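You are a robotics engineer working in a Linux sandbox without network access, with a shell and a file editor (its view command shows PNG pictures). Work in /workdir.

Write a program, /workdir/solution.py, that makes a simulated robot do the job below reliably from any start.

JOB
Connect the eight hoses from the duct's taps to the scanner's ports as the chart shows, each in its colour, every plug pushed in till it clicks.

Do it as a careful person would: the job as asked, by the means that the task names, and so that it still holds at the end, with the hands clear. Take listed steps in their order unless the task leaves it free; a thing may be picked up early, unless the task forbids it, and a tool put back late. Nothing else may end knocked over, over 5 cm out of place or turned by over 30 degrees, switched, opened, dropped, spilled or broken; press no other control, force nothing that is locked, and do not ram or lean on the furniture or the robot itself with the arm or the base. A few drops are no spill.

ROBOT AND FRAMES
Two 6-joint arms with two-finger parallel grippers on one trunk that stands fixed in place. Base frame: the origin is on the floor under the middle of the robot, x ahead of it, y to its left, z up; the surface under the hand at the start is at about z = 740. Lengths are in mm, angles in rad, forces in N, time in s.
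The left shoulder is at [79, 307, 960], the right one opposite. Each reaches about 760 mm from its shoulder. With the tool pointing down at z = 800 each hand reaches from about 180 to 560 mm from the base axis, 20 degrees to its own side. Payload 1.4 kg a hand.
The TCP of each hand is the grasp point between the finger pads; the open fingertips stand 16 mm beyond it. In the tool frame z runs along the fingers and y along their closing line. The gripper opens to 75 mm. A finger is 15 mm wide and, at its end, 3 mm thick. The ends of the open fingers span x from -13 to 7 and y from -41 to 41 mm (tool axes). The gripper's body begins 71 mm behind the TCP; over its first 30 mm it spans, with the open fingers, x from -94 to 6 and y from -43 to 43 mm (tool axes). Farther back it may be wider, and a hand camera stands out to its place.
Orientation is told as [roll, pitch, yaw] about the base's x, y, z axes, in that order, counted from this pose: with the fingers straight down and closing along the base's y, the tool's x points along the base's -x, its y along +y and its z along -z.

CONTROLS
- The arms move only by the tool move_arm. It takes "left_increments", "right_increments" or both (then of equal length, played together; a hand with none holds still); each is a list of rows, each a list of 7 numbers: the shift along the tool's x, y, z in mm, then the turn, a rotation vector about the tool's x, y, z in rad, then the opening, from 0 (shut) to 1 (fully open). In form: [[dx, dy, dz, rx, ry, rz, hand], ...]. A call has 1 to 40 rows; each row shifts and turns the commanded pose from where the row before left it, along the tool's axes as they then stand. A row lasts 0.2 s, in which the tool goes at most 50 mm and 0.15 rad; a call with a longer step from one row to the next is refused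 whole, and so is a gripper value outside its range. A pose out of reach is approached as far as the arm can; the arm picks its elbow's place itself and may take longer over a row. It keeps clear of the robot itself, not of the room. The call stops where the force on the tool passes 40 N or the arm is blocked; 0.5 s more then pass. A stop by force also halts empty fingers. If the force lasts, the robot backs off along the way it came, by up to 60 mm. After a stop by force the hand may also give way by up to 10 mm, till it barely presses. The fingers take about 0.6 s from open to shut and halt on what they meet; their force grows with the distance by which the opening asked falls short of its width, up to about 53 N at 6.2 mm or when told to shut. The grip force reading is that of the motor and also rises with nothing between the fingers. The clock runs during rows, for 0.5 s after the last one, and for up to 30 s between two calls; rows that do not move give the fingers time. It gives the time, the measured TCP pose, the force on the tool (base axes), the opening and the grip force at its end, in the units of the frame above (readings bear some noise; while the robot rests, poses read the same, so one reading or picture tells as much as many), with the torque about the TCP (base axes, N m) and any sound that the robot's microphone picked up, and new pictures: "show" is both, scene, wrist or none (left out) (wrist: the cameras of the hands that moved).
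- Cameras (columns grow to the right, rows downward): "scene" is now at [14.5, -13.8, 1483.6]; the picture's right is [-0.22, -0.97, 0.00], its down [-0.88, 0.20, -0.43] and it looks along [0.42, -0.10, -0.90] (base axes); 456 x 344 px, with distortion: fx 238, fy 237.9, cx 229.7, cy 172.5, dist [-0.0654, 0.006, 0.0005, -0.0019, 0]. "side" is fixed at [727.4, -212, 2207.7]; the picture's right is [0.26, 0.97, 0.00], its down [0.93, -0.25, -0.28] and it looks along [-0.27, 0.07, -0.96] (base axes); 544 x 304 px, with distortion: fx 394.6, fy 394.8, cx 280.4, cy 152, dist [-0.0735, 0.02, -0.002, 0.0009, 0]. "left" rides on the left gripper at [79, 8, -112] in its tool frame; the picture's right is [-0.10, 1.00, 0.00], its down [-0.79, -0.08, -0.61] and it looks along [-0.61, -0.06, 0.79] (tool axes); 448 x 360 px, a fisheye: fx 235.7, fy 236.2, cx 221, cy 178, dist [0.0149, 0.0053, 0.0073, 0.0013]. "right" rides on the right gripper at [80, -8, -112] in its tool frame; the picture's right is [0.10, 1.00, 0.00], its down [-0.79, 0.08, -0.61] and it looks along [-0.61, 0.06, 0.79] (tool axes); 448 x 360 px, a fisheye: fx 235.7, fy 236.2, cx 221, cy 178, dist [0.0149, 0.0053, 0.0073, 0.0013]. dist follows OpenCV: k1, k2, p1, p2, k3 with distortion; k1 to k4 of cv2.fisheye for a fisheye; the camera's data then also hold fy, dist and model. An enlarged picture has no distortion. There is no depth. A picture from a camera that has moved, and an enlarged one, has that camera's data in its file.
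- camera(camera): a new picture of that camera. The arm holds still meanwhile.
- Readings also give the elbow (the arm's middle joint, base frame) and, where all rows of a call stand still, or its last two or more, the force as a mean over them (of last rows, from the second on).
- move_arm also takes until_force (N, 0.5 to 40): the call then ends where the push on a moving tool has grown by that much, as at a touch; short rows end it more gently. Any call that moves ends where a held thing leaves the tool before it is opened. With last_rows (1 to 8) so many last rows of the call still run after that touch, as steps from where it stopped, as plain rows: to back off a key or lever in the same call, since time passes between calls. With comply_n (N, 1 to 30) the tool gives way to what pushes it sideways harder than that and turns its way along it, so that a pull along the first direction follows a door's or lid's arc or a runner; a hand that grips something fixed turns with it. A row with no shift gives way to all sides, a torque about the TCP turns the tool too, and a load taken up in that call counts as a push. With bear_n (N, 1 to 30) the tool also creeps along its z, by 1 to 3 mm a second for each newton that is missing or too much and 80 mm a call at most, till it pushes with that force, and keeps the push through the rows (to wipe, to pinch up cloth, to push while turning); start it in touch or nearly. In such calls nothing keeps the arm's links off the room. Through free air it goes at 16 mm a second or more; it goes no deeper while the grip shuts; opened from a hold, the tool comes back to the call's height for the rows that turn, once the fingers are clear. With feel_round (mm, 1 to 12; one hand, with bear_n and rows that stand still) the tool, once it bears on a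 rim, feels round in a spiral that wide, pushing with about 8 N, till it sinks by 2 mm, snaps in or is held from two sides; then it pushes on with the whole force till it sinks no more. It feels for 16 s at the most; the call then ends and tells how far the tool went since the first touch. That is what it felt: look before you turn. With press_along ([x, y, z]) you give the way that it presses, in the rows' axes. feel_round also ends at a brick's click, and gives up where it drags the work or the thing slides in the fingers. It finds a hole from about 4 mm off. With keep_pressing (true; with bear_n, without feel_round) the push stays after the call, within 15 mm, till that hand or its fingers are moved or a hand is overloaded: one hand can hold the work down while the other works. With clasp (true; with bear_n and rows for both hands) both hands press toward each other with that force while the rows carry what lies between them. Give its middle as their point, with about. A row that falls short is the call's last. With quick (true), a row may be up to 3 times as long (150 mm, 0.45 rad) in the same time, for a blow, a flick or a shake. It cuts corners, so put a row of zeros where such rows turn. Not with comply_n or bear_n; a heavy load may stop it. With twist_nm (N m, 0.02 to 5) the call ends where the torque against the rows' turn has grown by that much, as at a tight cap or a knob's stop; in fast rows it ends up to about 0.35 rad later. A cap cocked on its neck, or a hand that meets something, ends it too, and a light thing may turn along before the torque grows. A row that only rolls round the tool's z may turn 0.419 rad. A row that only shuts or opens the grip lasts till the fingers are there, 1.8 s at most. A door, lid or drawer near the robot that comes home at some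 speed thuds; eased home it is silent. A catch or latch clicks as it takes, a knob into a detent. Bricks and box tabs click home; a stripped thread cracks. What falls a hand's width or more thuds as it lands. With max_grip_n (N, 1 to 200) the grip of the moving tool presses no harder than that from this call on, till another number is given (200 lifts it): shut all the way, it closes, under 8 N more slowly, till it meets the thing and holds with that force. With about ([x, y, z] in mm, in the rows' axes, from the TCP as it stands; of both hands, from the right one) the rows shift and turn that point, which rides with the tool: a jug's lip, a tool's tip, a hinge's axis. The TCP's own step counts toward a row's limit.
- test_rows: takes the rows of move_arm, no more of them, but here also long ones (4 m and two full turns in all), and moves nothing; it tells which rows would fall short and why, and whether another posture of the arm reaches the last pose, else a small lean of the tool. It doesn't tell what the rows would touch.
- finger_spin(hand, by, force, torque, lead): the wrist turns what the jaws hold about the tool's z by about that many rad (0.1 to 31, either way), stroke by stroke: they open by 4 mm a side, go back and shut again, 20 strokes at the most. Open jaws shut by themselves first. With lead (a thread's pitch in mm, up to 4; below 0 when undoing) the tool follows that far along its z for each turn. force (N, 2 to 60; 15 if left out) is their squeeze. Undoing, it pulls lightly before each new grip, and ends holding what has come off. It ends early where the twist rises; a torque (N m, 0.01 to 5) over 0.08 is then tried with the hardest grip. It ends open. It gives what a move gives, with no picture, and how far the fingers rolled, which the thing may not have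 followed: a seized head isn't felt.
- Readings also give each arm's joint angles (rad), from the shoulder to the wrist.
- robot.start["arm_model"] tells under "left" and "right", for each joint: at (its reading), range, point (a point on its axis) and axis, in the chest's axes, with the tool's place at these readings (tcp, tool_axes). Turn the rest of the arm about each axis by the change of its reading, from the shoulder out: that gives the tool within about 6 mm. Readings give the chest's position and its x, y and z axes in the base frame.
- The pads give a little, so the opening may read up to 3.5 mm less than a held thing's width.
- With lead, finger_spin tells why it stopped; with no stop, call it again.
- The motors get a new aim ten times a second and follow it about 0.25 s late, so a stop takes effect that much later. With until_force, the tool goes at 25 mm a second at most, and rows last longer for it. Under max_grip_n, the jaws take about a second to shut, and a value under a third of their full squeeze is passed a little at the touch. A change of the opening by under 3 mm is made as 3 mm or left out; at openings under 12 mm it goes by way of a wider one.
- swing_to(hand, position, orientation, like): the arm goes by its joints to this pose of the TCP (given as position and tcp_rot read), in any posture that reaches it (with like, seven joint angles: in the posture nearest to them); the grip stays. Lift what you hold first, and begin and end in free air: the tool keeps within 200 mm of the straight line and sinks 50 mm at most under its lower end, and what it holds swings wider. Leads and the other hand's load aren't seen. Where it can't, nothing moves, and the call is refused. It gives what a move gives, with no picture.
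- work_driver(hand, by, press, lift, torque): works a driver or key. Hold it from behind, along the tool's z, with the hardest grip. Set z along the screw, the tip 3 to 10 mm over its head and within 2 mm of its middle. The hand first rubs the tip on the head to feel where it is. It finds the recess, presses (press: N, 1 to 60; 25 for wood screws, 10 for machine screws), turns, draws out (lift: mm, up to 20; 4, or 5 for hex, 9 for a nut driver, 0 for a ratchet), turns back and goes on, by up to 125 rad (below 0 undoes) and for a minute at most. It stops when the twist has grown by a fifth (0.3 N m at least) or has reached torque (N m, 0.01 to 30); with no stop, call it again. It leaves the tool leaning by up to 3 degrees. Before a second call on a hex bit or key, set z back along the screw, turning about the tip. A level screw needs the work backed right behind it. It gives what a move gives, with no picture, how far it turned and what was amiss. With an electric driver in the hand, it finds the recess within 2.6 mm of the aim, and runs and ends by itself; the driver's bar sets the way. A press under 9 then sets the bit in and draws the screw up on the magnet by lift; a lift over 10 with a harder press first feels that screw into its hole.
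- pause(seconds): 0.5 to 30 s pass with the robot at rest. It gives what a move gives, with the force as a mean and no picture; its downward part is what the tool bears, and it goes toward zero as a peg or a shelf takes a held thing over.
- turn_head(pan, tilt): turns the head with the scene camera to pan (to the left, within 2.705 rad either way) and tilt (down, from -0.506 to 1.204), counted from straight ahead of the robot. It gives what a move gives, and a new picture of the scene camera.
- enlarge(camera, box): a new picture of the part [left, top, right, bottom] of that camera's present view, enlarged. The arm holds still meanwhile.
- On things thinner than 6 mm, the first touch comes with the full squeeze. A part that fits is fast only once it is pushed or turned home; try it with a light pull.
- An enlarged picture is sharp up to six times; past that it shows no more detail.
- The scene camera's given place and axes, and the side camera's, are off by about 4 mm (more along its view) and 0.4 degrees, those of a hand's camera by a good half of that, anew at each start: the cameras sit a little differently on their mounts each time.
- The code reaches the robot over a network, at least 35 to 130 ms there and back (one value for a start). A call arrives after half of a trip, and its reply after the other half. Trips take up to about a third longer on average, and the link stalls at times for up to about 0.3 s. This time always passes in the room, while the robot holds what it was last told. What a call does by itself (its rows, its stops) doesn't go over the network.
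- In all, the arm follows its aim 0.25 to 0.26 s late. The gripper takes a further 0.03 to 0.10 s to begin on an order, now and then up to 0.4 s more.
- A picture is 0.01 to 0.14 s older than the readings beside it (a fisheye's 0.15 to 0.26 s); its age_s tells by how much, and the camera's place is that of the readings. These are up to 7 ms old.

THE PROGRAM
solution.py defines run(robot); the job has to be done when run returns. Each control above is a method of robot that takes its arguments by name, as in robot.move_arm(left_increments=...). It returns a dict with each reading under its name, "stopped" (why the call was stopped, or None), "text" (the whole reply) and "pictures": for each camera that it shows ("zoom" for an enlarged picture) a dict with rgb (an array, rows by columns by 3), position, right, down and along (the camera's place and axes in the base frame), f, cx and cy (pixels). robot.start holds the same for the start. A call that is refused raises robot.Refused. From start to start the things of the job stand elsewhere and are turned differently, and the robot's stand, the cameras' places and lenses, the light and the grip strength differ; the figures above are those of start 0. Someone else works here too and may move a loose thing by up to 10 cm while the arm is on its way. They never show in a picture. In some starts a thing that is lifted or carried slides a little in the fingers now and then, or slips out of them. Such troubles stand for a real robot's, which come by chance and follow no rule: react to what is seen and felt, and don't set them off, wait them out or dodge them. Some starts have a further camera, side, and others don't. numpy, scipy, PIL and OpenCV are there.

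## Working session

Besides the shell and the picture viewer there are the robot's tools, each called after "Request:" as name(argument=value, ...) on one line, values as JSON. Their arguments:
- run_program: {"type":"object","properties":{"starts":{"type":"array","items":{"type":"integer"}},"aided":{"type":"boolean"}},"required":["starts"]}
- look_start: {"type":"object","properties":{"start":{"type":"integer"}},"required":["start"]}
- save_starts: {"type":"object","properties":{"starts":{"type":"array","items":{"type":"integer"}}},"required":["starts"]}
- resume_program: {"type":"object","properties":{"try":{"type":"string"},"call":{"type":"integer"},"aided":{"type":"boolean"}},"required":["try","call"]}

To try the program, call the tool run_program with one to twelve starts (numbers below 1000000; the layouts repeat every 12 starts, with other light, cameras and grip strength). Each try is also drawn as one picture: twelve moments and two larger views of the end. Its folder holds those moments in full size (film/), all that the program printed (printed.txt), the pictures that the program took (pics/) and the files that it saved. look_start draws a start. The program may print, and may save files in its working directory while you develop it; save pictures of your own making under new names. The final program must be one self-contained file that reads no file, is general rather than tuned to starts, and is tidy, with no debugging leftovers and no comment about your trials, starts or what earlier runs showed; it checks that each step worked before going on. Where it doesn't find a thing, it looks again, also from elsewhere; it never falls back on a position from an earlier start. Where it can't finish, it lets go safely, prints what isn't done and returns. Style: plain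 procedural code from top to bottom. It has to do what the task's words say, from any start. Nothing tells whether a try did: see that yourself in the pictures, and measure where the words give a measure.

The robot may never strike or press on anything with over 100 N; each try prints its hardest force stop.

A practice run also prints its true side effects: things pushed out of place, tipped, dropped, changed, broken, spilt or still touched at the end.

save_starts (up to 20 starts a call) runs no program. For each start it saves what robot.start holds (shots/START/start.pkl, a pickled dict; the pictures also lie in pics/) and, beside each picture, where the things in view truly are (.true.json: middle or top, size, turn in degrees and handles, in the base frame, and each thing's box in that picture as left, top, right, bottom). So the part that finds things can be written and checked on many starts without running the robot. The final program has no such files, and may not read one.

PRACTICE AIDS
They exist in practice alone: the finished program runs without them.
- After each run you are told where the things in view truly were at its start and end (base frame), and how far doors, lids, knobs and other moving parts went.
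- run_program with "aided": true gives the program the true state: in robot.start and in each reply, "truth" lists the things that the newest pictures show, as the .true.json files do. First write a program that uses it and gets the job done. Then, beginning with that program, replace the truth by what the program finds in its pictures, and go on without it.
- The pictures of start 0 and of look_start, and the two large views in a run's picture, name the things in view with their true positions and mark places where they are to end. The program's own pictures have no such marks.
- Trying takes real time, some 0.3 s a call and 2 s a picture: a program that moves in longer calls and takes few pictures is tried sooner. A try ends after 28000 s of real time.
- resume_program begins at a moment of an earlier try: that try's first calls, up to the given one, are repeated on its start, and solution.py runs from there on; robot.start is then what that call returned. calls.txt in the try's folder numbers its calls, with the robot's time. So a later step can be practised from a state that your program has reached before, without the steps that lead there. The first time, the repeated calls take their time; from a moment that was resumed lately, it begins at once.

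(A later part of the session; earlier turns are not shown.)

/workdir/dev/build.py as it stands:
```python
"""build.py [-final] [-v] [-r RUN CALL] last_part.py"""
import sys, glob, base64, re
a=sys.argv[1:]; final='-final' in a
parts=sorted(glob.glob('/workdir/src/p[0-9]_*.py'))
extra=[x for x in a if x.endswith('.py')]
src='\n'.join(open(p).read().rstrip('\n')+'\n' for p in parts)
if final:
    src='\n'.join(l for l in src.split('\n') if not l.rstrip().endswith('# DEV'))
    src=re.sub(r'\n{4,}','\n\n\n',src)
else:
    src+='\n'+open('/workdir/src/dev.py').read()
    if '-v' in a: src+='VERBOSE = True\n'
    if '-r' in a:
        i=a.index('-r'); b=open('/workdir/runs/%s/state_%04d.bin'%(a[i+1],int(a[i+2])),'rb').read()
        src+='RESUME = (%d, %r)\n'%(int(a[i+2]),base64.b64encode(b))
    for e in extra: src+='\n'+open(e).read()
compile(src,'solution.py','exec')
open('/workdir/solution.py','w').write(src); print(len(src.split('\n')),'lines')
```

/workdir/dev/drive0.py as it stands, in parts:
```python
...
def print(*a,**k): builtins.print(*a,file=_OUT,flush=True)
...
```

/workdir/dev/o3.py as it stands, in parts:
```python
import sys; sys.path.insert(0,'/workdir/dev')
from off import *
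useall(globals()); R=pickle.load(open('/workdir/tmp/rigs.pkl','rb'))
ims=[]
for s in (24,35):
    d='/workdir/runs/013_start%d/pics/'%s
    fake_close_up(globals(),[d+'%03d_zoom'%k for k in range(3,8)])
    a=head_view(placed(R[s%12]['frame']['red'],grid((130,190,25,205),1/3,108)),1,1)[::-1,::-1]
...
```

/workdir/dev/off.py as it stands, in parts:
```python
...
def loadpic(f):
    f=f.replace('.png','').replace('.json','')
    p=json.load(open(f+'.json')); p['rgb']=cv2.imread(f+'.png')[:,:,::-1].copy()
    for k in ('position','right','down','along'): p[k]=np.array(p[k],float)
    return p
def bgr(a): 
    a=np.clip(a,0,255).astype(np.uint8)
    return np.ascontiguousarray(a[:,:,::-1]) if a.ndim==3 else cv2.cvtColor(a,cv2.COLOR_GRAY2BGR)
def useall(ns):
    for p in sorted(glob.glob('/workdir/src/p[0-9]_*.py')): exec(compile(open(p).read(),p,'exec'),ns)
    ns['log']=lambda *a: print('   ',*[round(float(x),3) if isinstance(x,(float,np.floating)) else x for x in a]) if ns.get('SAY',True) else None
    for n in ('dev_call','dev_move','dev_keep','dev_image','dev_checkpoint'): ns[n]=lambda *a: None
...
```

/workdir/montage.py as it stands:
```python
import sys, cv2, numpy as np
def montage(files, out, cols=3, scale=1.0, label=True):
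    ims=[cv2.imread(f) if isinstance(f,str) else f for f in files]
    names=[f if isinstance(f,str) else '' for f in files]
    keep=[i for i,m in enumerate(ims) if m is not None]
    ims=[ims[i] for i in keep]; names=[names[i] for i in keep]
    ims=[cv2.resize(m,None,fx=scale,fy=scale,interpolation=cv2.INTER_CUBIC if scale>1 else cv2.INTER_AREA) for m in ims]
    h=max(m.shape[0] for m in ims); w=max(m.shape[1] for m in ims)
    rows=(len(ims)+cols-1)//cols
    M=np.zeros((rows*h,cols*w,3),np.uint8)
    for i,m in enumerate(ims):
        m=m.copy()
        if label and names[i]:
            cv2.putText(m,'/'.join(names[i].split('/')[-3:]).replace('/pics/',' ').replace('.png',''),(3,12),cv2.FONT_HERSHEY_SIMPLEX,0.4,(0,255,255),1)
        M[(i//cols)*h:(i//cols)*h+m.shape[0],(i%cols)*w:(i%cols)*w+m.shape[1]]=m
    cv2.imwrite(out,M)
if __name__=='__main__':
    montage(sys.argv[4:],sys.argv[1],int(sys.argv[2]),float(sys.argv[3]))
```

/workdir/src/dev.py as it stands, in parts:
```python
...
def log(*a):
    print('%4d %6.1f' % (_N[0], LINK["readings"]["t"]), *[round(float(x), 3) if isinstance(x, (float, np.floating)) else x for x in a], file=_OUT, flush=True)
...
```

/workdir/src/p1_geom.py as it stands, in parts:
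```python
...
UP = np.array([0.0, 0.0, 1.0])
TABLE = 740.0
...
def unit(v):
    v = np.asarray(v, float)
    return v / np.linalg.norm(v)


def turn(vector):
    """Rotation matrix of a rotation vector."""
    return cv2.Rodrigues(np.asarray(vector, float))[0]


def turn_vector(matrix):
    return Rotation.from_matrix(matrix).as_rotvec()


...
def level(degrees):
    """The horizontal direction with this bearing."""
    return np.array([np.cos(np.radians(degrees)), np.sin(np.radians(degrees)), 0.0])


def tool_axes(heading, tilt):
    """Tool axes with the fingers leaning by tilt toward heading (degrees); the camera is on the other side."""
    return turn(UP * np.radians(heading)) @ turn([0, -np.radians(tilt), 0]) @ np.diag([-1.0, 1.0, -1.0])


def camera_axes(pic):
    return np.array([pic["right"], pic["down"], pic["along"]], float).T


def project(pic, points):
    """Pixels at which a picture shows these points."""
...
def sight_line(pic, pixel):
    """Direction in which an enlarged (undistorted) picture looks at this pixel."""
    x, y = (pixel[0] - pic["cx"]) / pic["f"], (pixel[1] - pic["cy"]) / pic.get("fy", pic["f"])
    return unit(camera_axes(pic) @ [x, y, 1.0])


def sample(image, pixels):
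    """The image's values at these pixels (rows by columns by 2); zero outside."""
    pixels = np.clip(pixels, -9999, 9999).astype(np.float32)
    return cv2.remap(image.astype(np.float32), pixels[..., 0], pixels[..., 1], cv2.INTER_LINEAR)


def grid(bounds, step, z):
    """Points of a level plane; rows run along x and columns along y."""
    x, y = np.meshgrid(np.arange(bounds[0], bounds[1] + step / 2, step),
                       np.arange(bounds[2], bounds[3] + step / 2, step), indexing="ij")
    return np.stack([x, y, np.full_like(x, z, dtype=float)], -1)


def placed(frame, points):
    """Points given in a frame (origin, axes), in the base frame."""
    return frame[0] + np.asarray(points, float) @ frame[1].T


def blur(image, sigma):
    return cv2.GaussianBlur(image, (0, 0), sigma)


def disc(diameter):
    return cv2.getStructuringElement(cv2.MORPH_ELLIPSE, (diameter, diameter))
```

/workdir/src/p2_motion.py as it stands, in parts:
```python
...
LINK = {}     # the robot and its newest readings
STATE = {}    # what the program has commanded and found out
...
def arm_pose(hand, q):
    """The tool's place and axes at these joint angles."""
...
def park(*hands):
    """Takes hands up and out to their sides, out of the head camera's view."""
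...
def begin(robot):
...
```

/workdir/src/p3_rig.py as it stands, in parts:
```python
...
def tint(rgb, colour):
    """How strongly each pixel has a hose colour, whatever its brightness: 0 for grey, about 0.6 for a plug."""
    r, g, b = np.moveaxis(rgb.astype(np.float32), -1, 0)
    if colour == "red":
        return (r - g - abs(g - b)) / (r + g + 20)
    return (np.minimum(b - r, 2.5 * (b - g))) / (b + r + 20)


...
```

```bash
cd /workdir; tail -22 runs/013_start24/out.txt | cut -c1-330; ls runs/013_start24/film runs/011_start0/film; python3 montage.py tmp/m.png 2 0.8 $(ls runs/011_start0/film/* | sed -n '3p;12p') start0/pics/000_side.png runs/013_start32/pics/002_scene.png
```

```text
  30   17.9   move l [360. 300. 950.] err [-0.3 -0.3 -1.3] [-0.2  0.4 -0.2] sag [-2 -9 -4  6  4  3] F [-1.1, 0.5, -0.6]
  31   18.6   move l [350. 300. 950.] err [1.6 0.5 3.3] [ 0.2 -1.   0.2] sag [-1 -2 -5 12  3  1] F [2.4, -0.1, 0.2]
  32   19.4   move l [350. 300. 953.] err [-2.6 -0.5 -3.8] [-0.1  0.7  0.2] sag [  0  -2 -14  11   0  -2] F [-1.5, -0.9, -0.7]
  33   20.1   move l [350. 300. 950.] err [-0.5 -0.3 -1.4] [-0.1  0.7 -0.2] sag [ 0 -9 -9  4  2  0] F [-1.5, -1.2, -0.1]
  34   20.1   !! test_rows ["right hand would fall short: row 1 (row 1: the arm would meet the robot's body; short by 142.0 mm and 0.401 rad; no clear posture reaches the last pose from here; it does with the tool turned by [0.0, 0.524, 0.0] rad about the base axes)"]
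  34   20.1 250 0
  35   20.1   !! test_rows ["right hand would fall short: row 1 (row 1: the arm would meet the robot's body; short by 141.0 mm and 0.489 rad; no clear posture reaches the last pose from here; it does with the tool turned by [-0.262, 0.454, 0.0] rad about the base axes)"]
  35   20.1 250 30
  36   20.1   !! test_rows ["right hand would fall short: row 1 (row 1: the arm would meet the robot's body; short by 121.0 mm and 0.454 rad; no clear posture reaches the last pose from here; it does with the tool turned by [-0.367, 0.367, 0.0] rad about the base axes)"]
  36   20.1 250 45
  37   20.1   !! test_rows ["right hand would fall short: row 1 (row 1: the arm would meet the robot's body; short by 97.0 mm and 0.279 rad; no clear posture reaches the last pose from here; it does with the tool turned by [0.0, 0.524, 0.0] rad about the base axes)"]
  37   20.1 280 0
  38   20.1   !! test_rows ["right hand would fall short: row 1 (row 1: the arm would meet the robot's body; short by 86.0 mm and 0.297 rad; no clear posture reaches the last pose from here; it does with the tool turned by [-0.262, 0.454, 0.0] rad about the base axes)"]
  38   20.1 280 30
  39   20.1   !! test_rows ["right hand would fall short: row 1 (row 1: the arm would meet the robot's body; short by 19.0 mm and 0.07 rad; no clear posture reaches the last pose from here; it does with the tool turned by [-0.192, 0.192, 0.0] rad about the base axes)"]
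  39   20.1 280 45
  40   20.1   !! test_rows ["right hand would fall short: row 1 (row 1: the arm would meet the robot's body; short by 42.0 mm and 0.122 rad; no clear posture reaches the last pose from here; it does with the tool turned by [0.105, -0.192, 0.157] rad about the base axes)"]
  40   20.1 310 0
  41   20.1   !! test_rows ['every row is in reach']
  41   20.1 310 30
  42   20.1   !! test_rows ['every row is in reach']
  42   20.1 310 45
runs/011_start0/film:
00_0s.png
01_6s.png
02_20s.png
03_25s.png
04_39s.png
05_44s.png
06_47s.png
07_50s.png
08_57s.png
09_61s.png
10_70s.png
11_72s.png

runs/013_start24/film:
00_0s.png
01_0s.png
02_3s.png
03_3s.png
04_8s.png
05_8s.png
06_14s.png
07_14s.png
08_19s.png
09_19s.png
10_21s.png
11_21s.png
```

View /workdir/tmp/m.png

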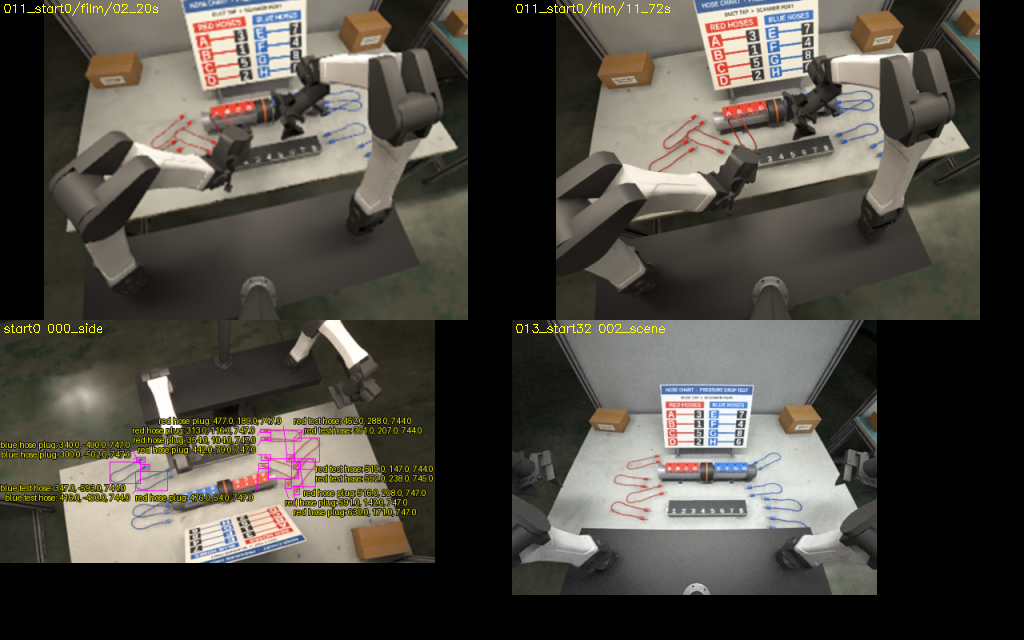

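```bash
cd /workdir; cat > src/p4_plugs.py <<'EOF'

# ---------------------------------------------------------------- seeing plugs

def prism(sections, sides=12):
    """Corners of a solid about the x axis, from its (x, radius) sections."""
    angles = (np.arange(sides) + 0.5) * 2 * np.pi / sides
    return np.array([[x, r * np.cos(a), r * np.sin(a)] for x, r in sections for a in angles])


# A plug in its own frame: origin in the middle of the coloured body, x toward the pin, flats facing y and z.
BODY = prism([(-11.25, 8.12), (11.25, 8.12)], 8)
COLLAR = prism([(11.25, 5.5), (12.75, 5.5)])
PIN = prism([(12.75, 3.0), (24.0, 3.0), (25.25, 2.2)])
CONE = prism([(-11.25, 4.9), (-15.0, 4.7), (-19.75, 3.3)])
STUB = prism([(-19.75, 2.25), (-28.0, 2.25)])
TIP = np.array([25.25, 0.0, 0.0])
LYING = TABLE + 7.5


def plug_axes(pin, facing):
    """Axes of a plug with this pin direction and one flat turned as near as may be to facing."""
    side = unit(np.cross(facing, pin))
    return np.column_stack([unit(pin), side, np.cross(unit(pin), side)])


def colour_share(rgb, colour):
    """From 0 to 1: whether each pixel shows a hose colour."""
    return np.clip((tint(rgb, colour) - 0.12) / 0.2, 0, 1)


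def shrunk(pic, factor):
    """A picture with fewer pixels."""
    factor = min(factor, 1.0)
    rgb = cv2.resize(pic["rgb"], None, fx=factor, fy=factor, interpolation=cv2.INTER_AREA)
    return {**pic, "rgb": rgb, "f": pic["f"] * factor,
            "cx": (pic["cx"] + 0.5) * factor - 0.5, "cy": (pic["cy"] + 0.5) * factor - 0.5}


def outside(pic, points, pixels):
    """How far pixels lie outside the outline of a convex solid; below zero inside it."""
    flat = project(pic, points)
    hull = flat[cv2.convexHull(flat.astype(np.float32), returnPoints=False).ravel()]
    edges = np.roll(hull, -1, axis=0) - hull
    normals = edges[:, ::-1] * (1, -1) / np.maximum(np.linalg.norm(edges, axis=1), 1e-9)[:, None]
    return (pixels @ normals.T - (hull * normals).sum(1)).max(1)


def drawn(pic, plug, pixels, soft):
    """Where a plug in this pose would show its colour."""
    def cover(part):
        return 0.5 - 0.5 * np.tanh(outside(pic, placed(plug, part), pixels) / soft)
    body, stub = cover(BODY), cover(STUB)
    end_on = (np.asarray(pic["position"]) - plug[0]) @ plug[1][:, 0]
    if end_on > 11.25:
        body *= (1 - cover(COLLAR)) * (1 - cover(PIN))
    elif end_on < -11.25:
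        body *= 1 - cover(CONE)
    return np.maximum(body, stub if end_on < 0 else stub * (1 - cover(CONE)))


def fit_plug(pic, share, guesses, spread):
    """The plug pose near the best of the guesses that explains the coloured pixels, and its misfit.

    spread is how far the pose may stray from the guess: along the picture's axes (mm), then about the plug's (degrees).
    """
    scale = pic["f"] / ((guesses[0][0] - pic["position"]) @ camera_axes(pic)[:, 2])
    every = np.argwhere(np.ones_like(share))[:, ::-1]
    near = every[np.linalg.norm(every - project(pic, guesses[0][0]), axis=1) < 30 * scale]
    near = near[::len(near) // 2500 + 1]
    seen = blur(share, scale)[near[:, 1], near[:, 0]]
    guess = min(guesses, key=lambda plug: np.sum((drawn(pic, plug, near, 1.3 * scale) - seen) ** 2))

    def posed(x):
        return guess[0] + camera_axes(pic) @ (x * spread)[:3], guess[1] @ turn(np.radians(x * spread)[3:])

    x = np.zeros(6)
    for soft in (1.5 * scale, max(0.4 * scale, 0.9)):
        edge = np.min([outside(pic, placed(posed(x), part), every) for part in (BODY, PIN, CONE, STUB)], axis=0)
        pixels = every[(edge < 2.5 * soft) & (edge > -max(4 * soft, 4 * scale))]
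        pixels = pixels[::len(pixels) // 2500 + 1]
        if len(pixels) < 50:
            return guess, 1.0
        seen = blur(share, 0.75 * soft)[pixels[:, 1], pixels[:, 0]]
        weight = 0.3 * np.sqrt(len(pixels) / 2500)
        x = least_squares(lambda x: np.r_[drawn(pic, posed(x), pixels, soft) - seen, weight * x], x + 1e-3,
                          loss="soft_l1", f_scale=0.25, diff_step=None, max_nfev=12).x
    plug = posed(x)
    pixels = every[np.minimum(outside(pic, placed(plug, BODY), every) - 1.5 * scale,
                              outside(pic, placed(plug, np.r_[PIN, STUB]), every)) < 0]
    error = abs(drawn(pic, plug, pixels, 0.9) - share[pixels[:, 1], pixels[:, 0]])
    return plug, float(np.mean(error)) if len(error) > 50 else 1.0


def lumps(share, radius):
    """Middles (pixels) and half widths of the coloured patches that are thicker than twice this radius."""
    depth = cv2.distanceTransform(np.pad(share > 0.5, 1).astype(np.uint8), cv2.DIST_L2, 5)[1:-1, 1:-1]
    smooth = blur(depth, 0.7 * radius)
    tops = (smooth == cv2.dilate(smooth, disc(2 * int(1.5 * radius) + 1))) & (depth > radius)
    return [(np.array([c, r], float), depth[r, c]) for r, c in np.argwhere(tops)]


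def lying_plugs(pic, share, spread):
    """The plugs that lie on the table in a picture, each with its misfit."""
    origin = np.asarray(pic["position"], float)
    found = []
    for pixel, _ in lumps(share, 4.8 * pic["f"] / (origin[2] - LYING)):
        ray = sight_line(pic, pixel)
        middle = origin + ray * (LYING - origin[2]) / ray[2]
        guesses = [(middle, plug_axes(level(bearing), UP)) for bearing in range(0, 360, 12)]
        found.append(fit_plug(pic, share, guesses, spread))
    return found
EOF
cat > dev/o4.py <<'EOF'
import sys,time; sys.path.insert(0,'/workdir/dev')
from off import *
useall(globals()); R=pickle.load(open('/workdir/tmp/rigs.pkl','rb'))
ims=[]; ALL={}
for s in range(24,36):
    d='/workdir/runs/013_start%d/pics/'%s; rig=R[s%12]['frame']['scanner']; row=[]
    for colour,sg,ks in (('red',1,(8,9)),('blue',-1,(10,11))):
        pics=[loadpic(d+'%03d_zoom'%k) for k in ks]; y=rig[0][1]+np.sort([sg*170,sg*560]); b=(200,760,*np.round(y)); G=grid(b,1,LYING)
        a=[sample(p['rgb'],project(p,G)) for p in pics]; ok=cv2.erode((a[0].sum(2)>0).astype(np.uint8),disc(5))>0
        rgb=np.where(ok[...,None],a[0],a[1]); c=pics[0]['position']
        pic=dict(rgb=rgb,position=c,right=[0,1,0],down=[1,0,0],along=[0,0,-1],f=c[2]-LYING,cx=c[1]-b[2],cy=c[0]-b[0])
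        share=colour_share(rgb,colour)
        for box in ([[x,y,z] for x in(-50,200) for y in(-197,197) for z in (0,40 if x<0 else 115)],[[x,y,z] for x in(270,420) for y in(-225,225) for z in (0,350)]):
            cv2.fillConvexPoly(share,cv2.convexHull(project(pic,placed(rig,box)).astype(np.int32)),0)
        t=time.time(); P=lying_plugs(pic,share,[3,3,.01,.01,.01,15]); t=time.time()-t
        im=bgr(rgb); ALL[s%12,colour]=(P,pic,share)
        for pl,e in P:
            u=project(pic,placed(pl,[[0,0,0],[40,0,0]])).astype(int); cv2.line(im,tuple(u[0]),tuple(u[1]),(0,255,0) if e<.2 else (0,255,255),1)
        im=np.ascontiguousarray(im[::-1,::-1])
        for pl,e in P:
            u=project(pic,pl[0]).astype(int); cv2.putText(im,'%.2f'%e,(im.shape[1]-u[0]-15,im.shape[0]-u[1]-12),0,.45,(0,0,0),1)
        row.append(im); print(s,colour,len(P),'%.1fs'%t,' '.join('(%.0f %.0f %.0f)'%(*pl[0][:2],np.degrees(np.arctan2(pl[1][1,0],pl[1][0,0]))) for pl,e in P))
    ims.append(np.hstack(row))
pickle.dump(ALL,open('/workdir/tmp/lying.pkl','wb'))
for k in range(3): cv2.imwrite('/workdir/tmp/m%d.png'%k,np.vstack([np.hstack(ims[4*k:4*k+2]),np.hstack(ims[4*k+2:4*k+4])]))
EOF
python3 dev/o4.py
```

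```text
24 red 9 2.8s (320 118 -106) (361 107 -107) (450 81 -127) (482 190 -64) (484 56 -128) (521 210 -62) (566 193 110) (596 143 -59) (634 172 -53)
24 blue 11 3.7s (306 -504 106) (346 -493 106) (389 -387 97) (423 -381 102) (525 -425 104) (538 -485 -86) (536 -456 90) (552 -425 69) (563 -556 -109) (578 -436 88) (621 -439 88)
25 red 8 2.4s (306 173 -88) (348 175 -89) (422 153 -104) (450 63 -74) (464 144 -78) (491 73 -74) (645 153 -108) (685 140 -108)
25 blue 8 2.6s (297 -421 90) (330 -419 95) (396 -403 62) (430 -422 62) (481 -450 87) (523 -452 87) (645 -437 100) (687 -429 100)
26 red 6 2.0s (203 161 -55) (241 141 -116) (291 207 -121) (328 185 -121) (454 160 -107) (467 194 57)
26 blue 8 3.1s (208 -423 95) (271 -447 39) (297 -370 74) (342 -376 73) (361 -441 91) (403 -440 92) (470 -459 106) (511 -448 106)
27 red 8 2.4s (294 161 -70) (334 176 -71) (451 104 -58) (467 239 -95) (488 124 -58) (509 233 -95) (566 210 -78) (595 214 -83)
27 blue 8 2.4s (304 -363 105) (345 -352 106) (395 -349 123) (430 -328 126) (490 -432 86) (530 -433 88) (650 -385 112) (689 -370 112)
28 red 10 3.7s (272 214 -90) (314 215 -90) (401 187 -108) (442 173 -108) (474 268 -91) (479 285 92) (483 232 -84) (526 236 -83) (632 203 -81) (673 208 -83)
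28 blue 8 3.0s (303 -301 58) (339 -324 58) (392 -360 72) (432 -372 72) (484 -373 95) (526 -369 95) (659 -338 118) (696 -318 119)
29 red 10 3.1s (236 170 -112) (274 155 -112) (367 89 -118) (404 70 -118) (414 224 102) (419 212 118) (431 185 -65) (471 197 -73) (566 102 -92) (607 88 -93)
29 blue 9 2.9s (244 -425 122) (278 -402 124) (347 -502 34) (356 -399 78) (388 -482 124) (397 -408 78) (396 -496 -60) (508 -497 108) (548 -484 108)
30 red 5 1.7s (297 341 -81) (338 348 -82) (475 348 -85) (516 351 -85) (634 284 -124)
30 blue 8 2.7s (303 -292 88) (340 -348 -110) (347 -296 88) (396 -253 60) (433 -276 60) (477 -172 71) (652 -238 102) (693 -228 103)
31 red 8 2.6s (262 227 -77) (302 237 -78) (350 214 -93) (392 213 -93) (414 137 -101) (456 130 -101) (514 207 -77) (555 216 -77)
31 blue 8 2.4s (256 -349 59) (292 -371 59) (366 -339 93) (408 -337 93) (410 -406 96) (451 -402 97) (529 -433 98) (570 -426 99)
32 red 8 2.4s (234 236 -103) (272 225 -102) (352 166 -71) (389 257 -98) (392 178 -72) (430 251 -99) (535 204 -73) (575 216 -73)
32 blue 6 1.8s (230 -342 79) (279 -335 86) (321 -338 87) (341 -279 99) (491 -345 120) (527 -324 121)
33 red 9 3.0s (302 306 -75) (343 317 -76) (405 328 -85) (447 332 -85) (474 264 -138) (501 243 -109) (514 293 -131) (535 333 -89) (660 246 -53)
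33 blue 9 2.7s (310 -249 119) (347 -229 118) (372 -333 100) (375 -374 113) (402 -380 -125) (417 -328 84) (481 -285 42) (629 -305 118) (667 -285 118)
34 red 9 2.6s (294 127 -115) (332 109 -116) (401 245 107) (450 109 -74) (472 194 91) (492 116 -75) (515 202 -81) (623 209 -108) (663 196 -108)
34 blue 7 2.4s (305 -436 90) (343 -360 82) (355 -439 86) (385 -366 83) (434 -331 127) (616 -404 90) (658 -403 91)
35 red 9 3.0s (371 341 -83) (413 347 -83) (417 285 -104) (464 275 -103) (481 370 87) (486 351 -90) (549 271 -56) (551 348 -169) (589 296 -57)
35 blue 7 2.5s (347 -241 83) (389 -246 83) (424 -291 93) (465 -290 96) (468 -319 -79) (608 -350 61) (644 -369 62)
```

View /workdir/tmp/m0.png

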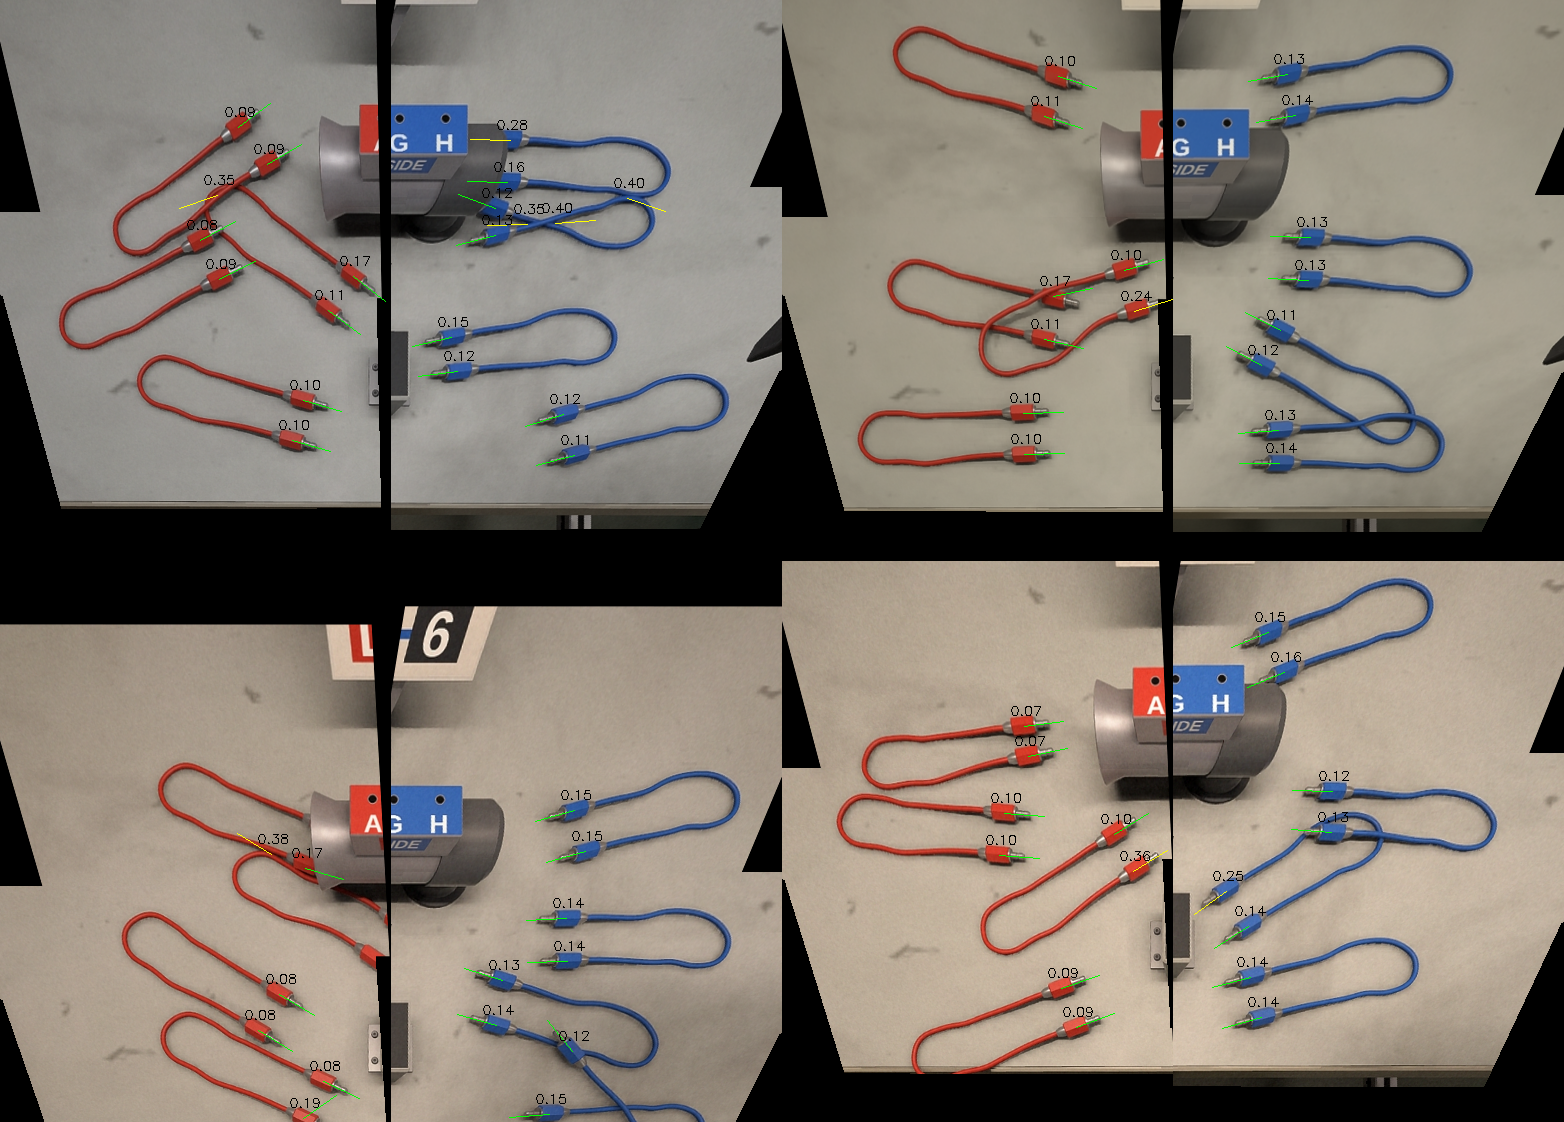

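View /workdir/tmp/m1.png

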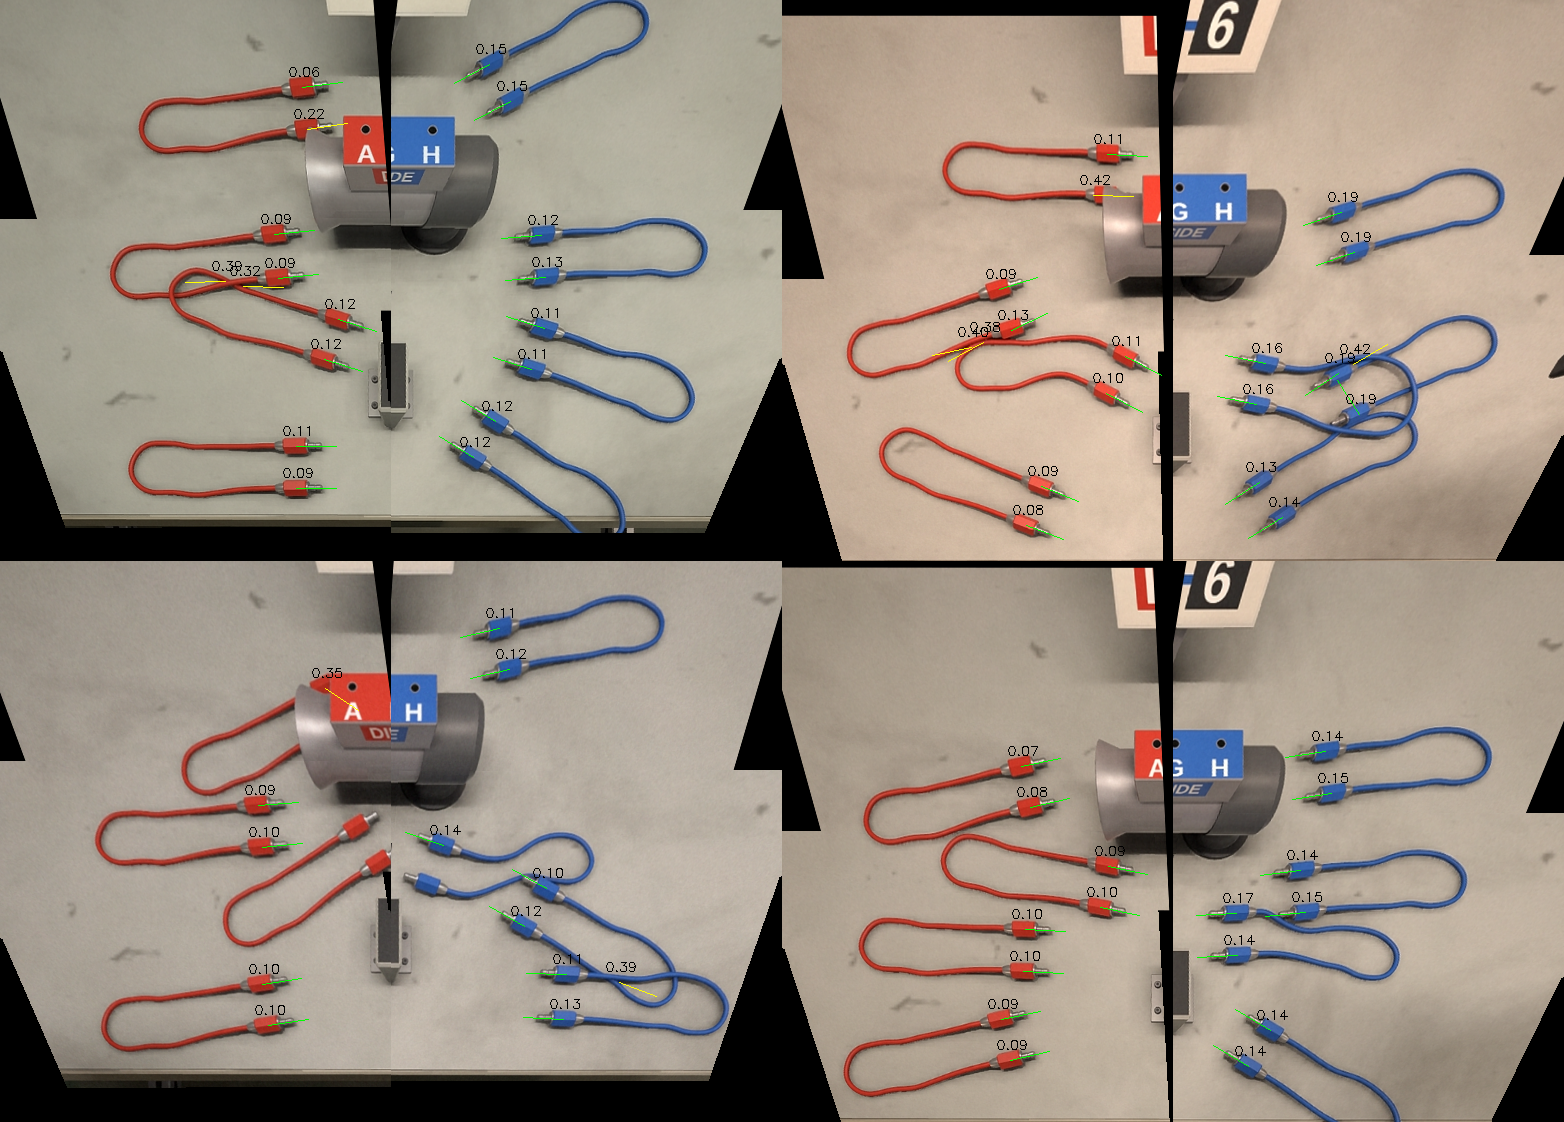

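View /workdir/tmp/m2.png

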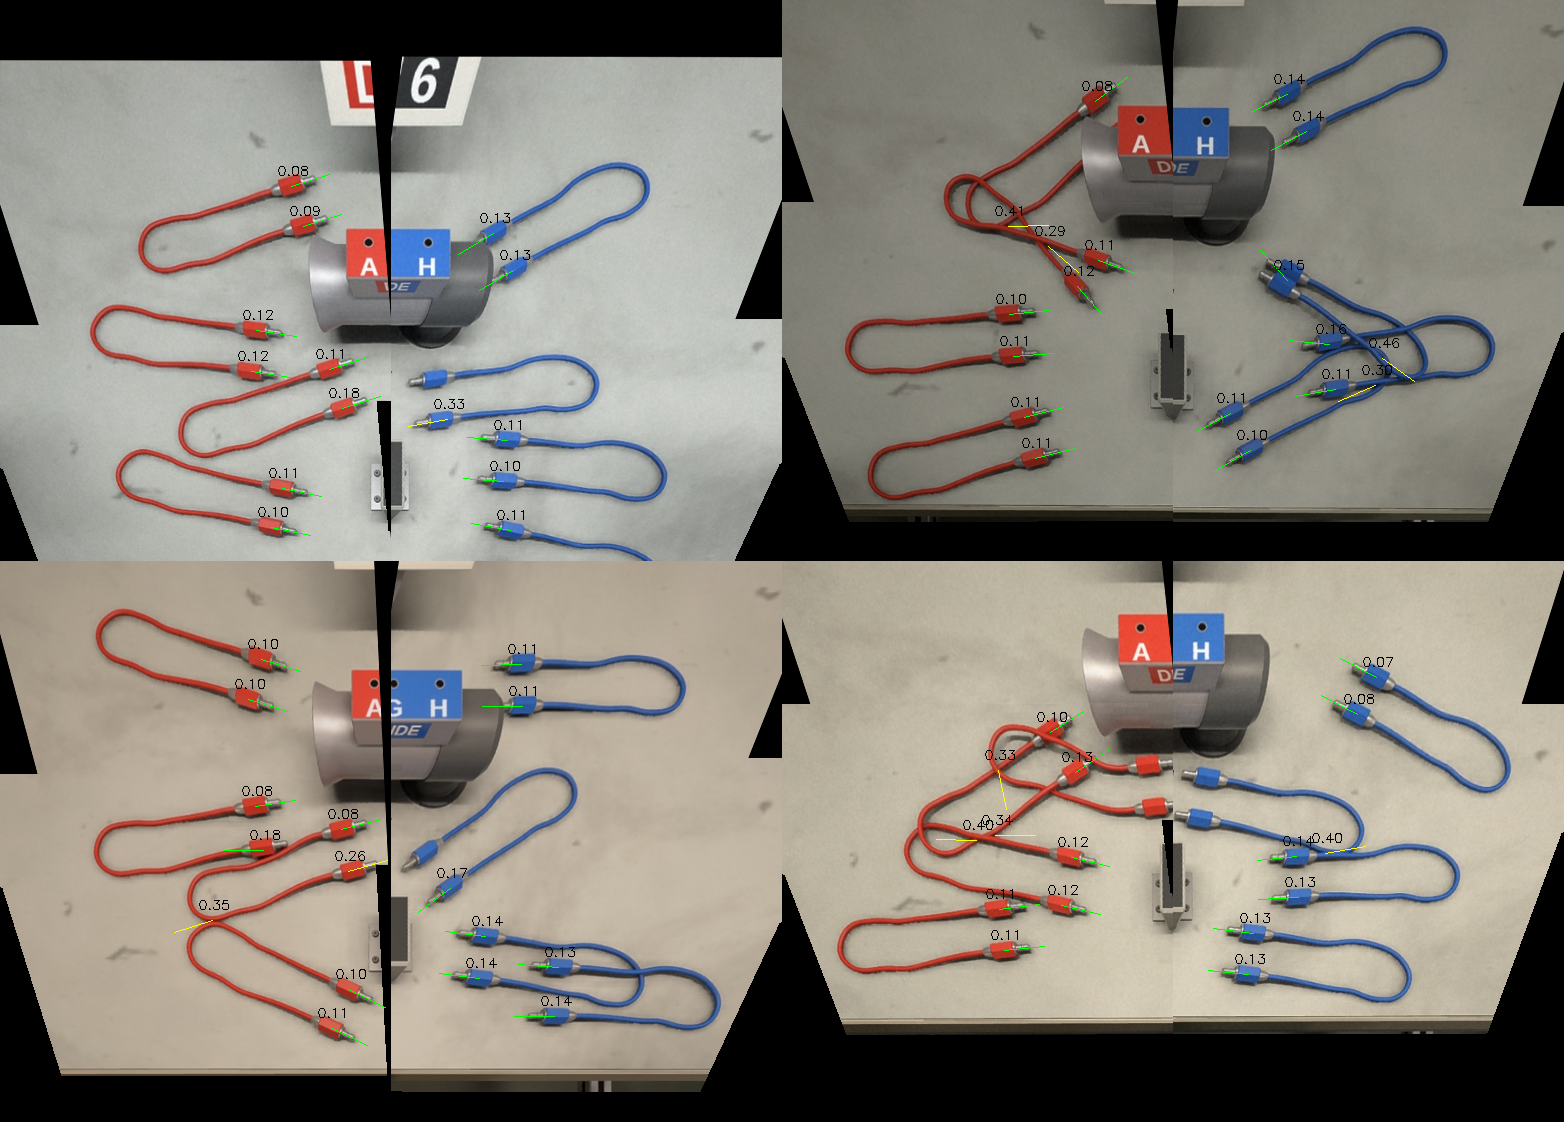

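```bash
cd /workdir; cat > dev/e10.py <<'EOF'
import re
def probe(h,*poses):
    p0,R0=arm_pose(h,STATE['aim'][h]); rows=[]
    for p,R in poses:
        p=np.array(p,float); rows.append([*map(float,R0.T@(p-p0)),*map(float,turn_vector(R0.T@R)),0.2]); p0,R0=p,R
    t=LINK['robot'].test_rows(**{h+'_increments':rows})['text']
    m=re.search(r"row (\d+): ([^;]*); short by ([\d.]+)",t)
    return 'ok' if not m else (m.group(1),m.group(2)[-12:],float(m.group(3)))
def limit(h,a,b,R):
    a=np.array(a,float); b=np.array(b,float); lo,hi=0,1; why=None
    for _ in range(6):
        s=(lo+hi)/2; r=probe(h,([400,a[1],1000],R),(a,R),(a+s*(b-a),R))
        if r=='ok': lo=s
        else: hi=s; why=r
    return np.round(a+lo*(b-a)),why
def run(robot):
    begin(robot); park('left','right'); h='right'
    log('top',limit(h,[200,0,1000],[200,0,800],tool_axes(0,0)))
    log('top fingers',limit(h,[140,0,1000],[140,0,700],tool_axes(90,0)))
    for z in (759,800,850): log('vertical h0 z',z,limit(h,[400,-100,z],[150,-100,z],tool_axes(0,0)))
    for y in (-100,-200,-300,-400,-450,-500): log('pick y',y,limit(h,[350,y,759],[130,y,759],tool_axes(-90,-35)))
    for hd in (0,30,45,60,75):
        for z,t in ((795,55),(740,55),(760,40),(795,48)): log('insert',hd,z,t,limit(h,[400,-100,z],[200,-100,z],tool_axes(hd,t)))
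    for y in (-200,-260): log('insert y',y,limit(h,[400,y,795],[200,y,795],tool_axes(55,55)))
EOF
python3 dev/build.py dev/e10.py
```

```text
638 lines
```

Request:
run_program(starts=[2], aided=true)

```text
start 2: the program ran to its end; ended at 19 s after 199 calls; force stops 0; side effects: none; picture: runs/014_start2/film.png
truly, at the start (base frame, mm): red test hose middle [264.0, 233.0, 744.0]; red hose plug middle [202.0, 151.0, 747.0], turned 155.0 degrees; red hose plug middle [240.0, 133.0, 747.0], turned 155.0 degrees; red test hose middle [360.0, 273.0, 744.0]; red hose plug middle [290.0, 198.0, 747.0], turned 149.0 degrees; red hose plug middle [326.0, 176.0, 747.0], turned 149.0 degrees; red test hose middle [427.0, 160.0, 744.0]; red hose plug middle [362.0, 84.0, 747.0], turned 145.0 degrees; red hose plug middle [396.0, 60.0, 747.0], turned 145.0 degrees; red test hose middle [513.0, 234.0, 744.0]; red hose plug middle [455.0, 149.0, 747.0], turned 157.0 degrees; red hose plug middle [494.0, 133.0, 747.0], turned 157.0 degrees; blue test hose middle [208.0, -518.0, 745.0]; blue hose plug middle [209.0, -422.0, 749.0], turned -176.0 degrees; blue hose plug middle [272.0, -443.0, 752.0], turned 134.0 degrees; blue test hose middle [294.0, -470.0, 744.0]
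truly, at the end (base frame, mm): red test hose middle [264.0, 233.0, 744.0]; red hose plug middle [202.0, 151.0, 747.0], turned 155.0 degrees; red hose plug middle [240.0, 133.0, 747.0], turned 155.0 degrees; red test hose middle [360.0, 273.0, 744.0]; red hose plug middle [290.0, 198.0, 747.0], turned 149.0 degrees; red hose plug middle [326.0, 176.0, 747.0], turned 149.0 degrees; red test hose middle [427.0, 160.0, 744.0]; red hose plug middle [362.0, 84.0, 747.0], turned 145.0 degrees; red hose plug middle [396.0, 60.0, 747.0], turned 145.0 degrees; red test hose middle [513.0, 234.0, 744.0]; red hose plug middle [455.0, 149.0, 747.0], turned 157.0 degrees; red hose plug middle [494.0, 133.0, 747.0], turned 157.0 degrees; blue test hose middle [208.0, -518.0, 745.0]; blue hose plug middle [209.0, -422.0, 749.0], turned -176.0 degrees; blue hose plug middle [272.0, -443.0, 752.0], turned 134.0 degrees; blue test hose middle [294.0, -470.0, 744.0]
```

```bash
cd /workdir; cat $(ls -d runs/* | tail -1)/out.txt | sed 's/array//' | cut -c12-150
```

```text
 top (([ 200.,    0., 1000.]), ('1', 'he shoulder)', 93.0))
 top fingers (([ 140.,    0., 1000.]), ('1', 'he shoulder)', 83.0))
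 vertical h0 z 759 (([ 400., -100.,  759.]), ('1', 'he shoulder)', 33.0))
 vertical h0 z 800 (([ 400., -100.,  800.]), ('1', 'he shoulder)', 33.0))
 vertical h0 z 850 (([ 400., -100.,  850.]), ('1', 'he shoulder)', 33.0))
 pick y -100 (([ 226., -100.,  759.]), ('3', "robot's body", 4.0))
 pick y -200 (([ 226., -200.,  759.]), ('3', "robot's body", 4.0))
 pick y -300 (([ 350., -300.,  759.]), ('1', 'he shoulder)', 109.0))
 pick y -400 (([ 350., -400.,  759.]), ('1', 'he shoulder)', 103.0))
 pick y -450 (([ 350., -450.,  759.]), ('1', 'he shoulder)', 96.0))
 pick y -500 (([ 350., -500.,  759.]), ('1', 'he shoulder)', 97.0))
 insert 0 795 55 (([ 322., -100.,  795.]), ('3', "robot's body", 6.0))
 insert 0 740 55 (([ 303., -100.,  740.]), ('3', "robot's body", 4.0))
 insert 0 760 40 (([ 319., -100.,  760.]), ('3', "robot's body", 4.0))
 insert 0 795 48 (([ 322., -100.,  795.]), ('3', "robot's body", 5.0))
 insert 30 795 55 (([ 303., -100.,  795.]), ('3', "robot's body", 5.0))
 insert 30 740 55 (([ 284., -100.,  740.]), ('3', "robot's body", 6.0))
 insert 30 760 40 (([ 297., -100.,  760.]), ('3', "robot's body", 6.0))
 insert 30 795 48 (([ 303., -100.,  795.]), ('3', "robot's body", 3.0))
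 insert 45 795 55 (([ 278., -100.,  795.]), ('3', "robot's body", 5.0))
 insert 45 740 55 (([ 266., -100.,  740.]), ('3', "robot's body", 5.0))
 insert 45 760 40 (([ 272., -100.,  760.]), ('3', "robot's body", 5.0))
 insert 45 795 48 (([ 275., -100.,  795.]), ('3', "robot's body", 5.0))
 insert 60 795 55 (([ 247., -100.,  795.]), ('3', "robot's body", 4.0))
 insert 60 740 55 (([ 244., -100.,  740.]), ('3', 'he shoulder)', 5.0))
 insert 60 760 40 (([ 244., -100.,  760.]), ('3', "robot's body", 4.0))
 insert 60 795 48 (([ 244., -100.,  795.]), ('3', "robot's body", 6.0))
 insert 75 795 55 (([ 238., -100.,  795.]), ('3', "robot's body", 5.0))
 insert 75 740 55 (([ 234., -100.,  740.]), ('3', "robot's body", 4.0))
 insert 75 760 40 (([ 234., -100.,  760.]), ('3', "robot's body", 5.0))
 insert 75 795 48 (([ 238., -100.,  795.]), ('3', "robot's body", 4.0))
 insert y -200 (([ 269., -200.,  795.]), ('3', 'he shoulder)', 6.0))
 insert y -260 (([ 259., -260.,  795.]), ('3', "robot's body", 3.0))
```

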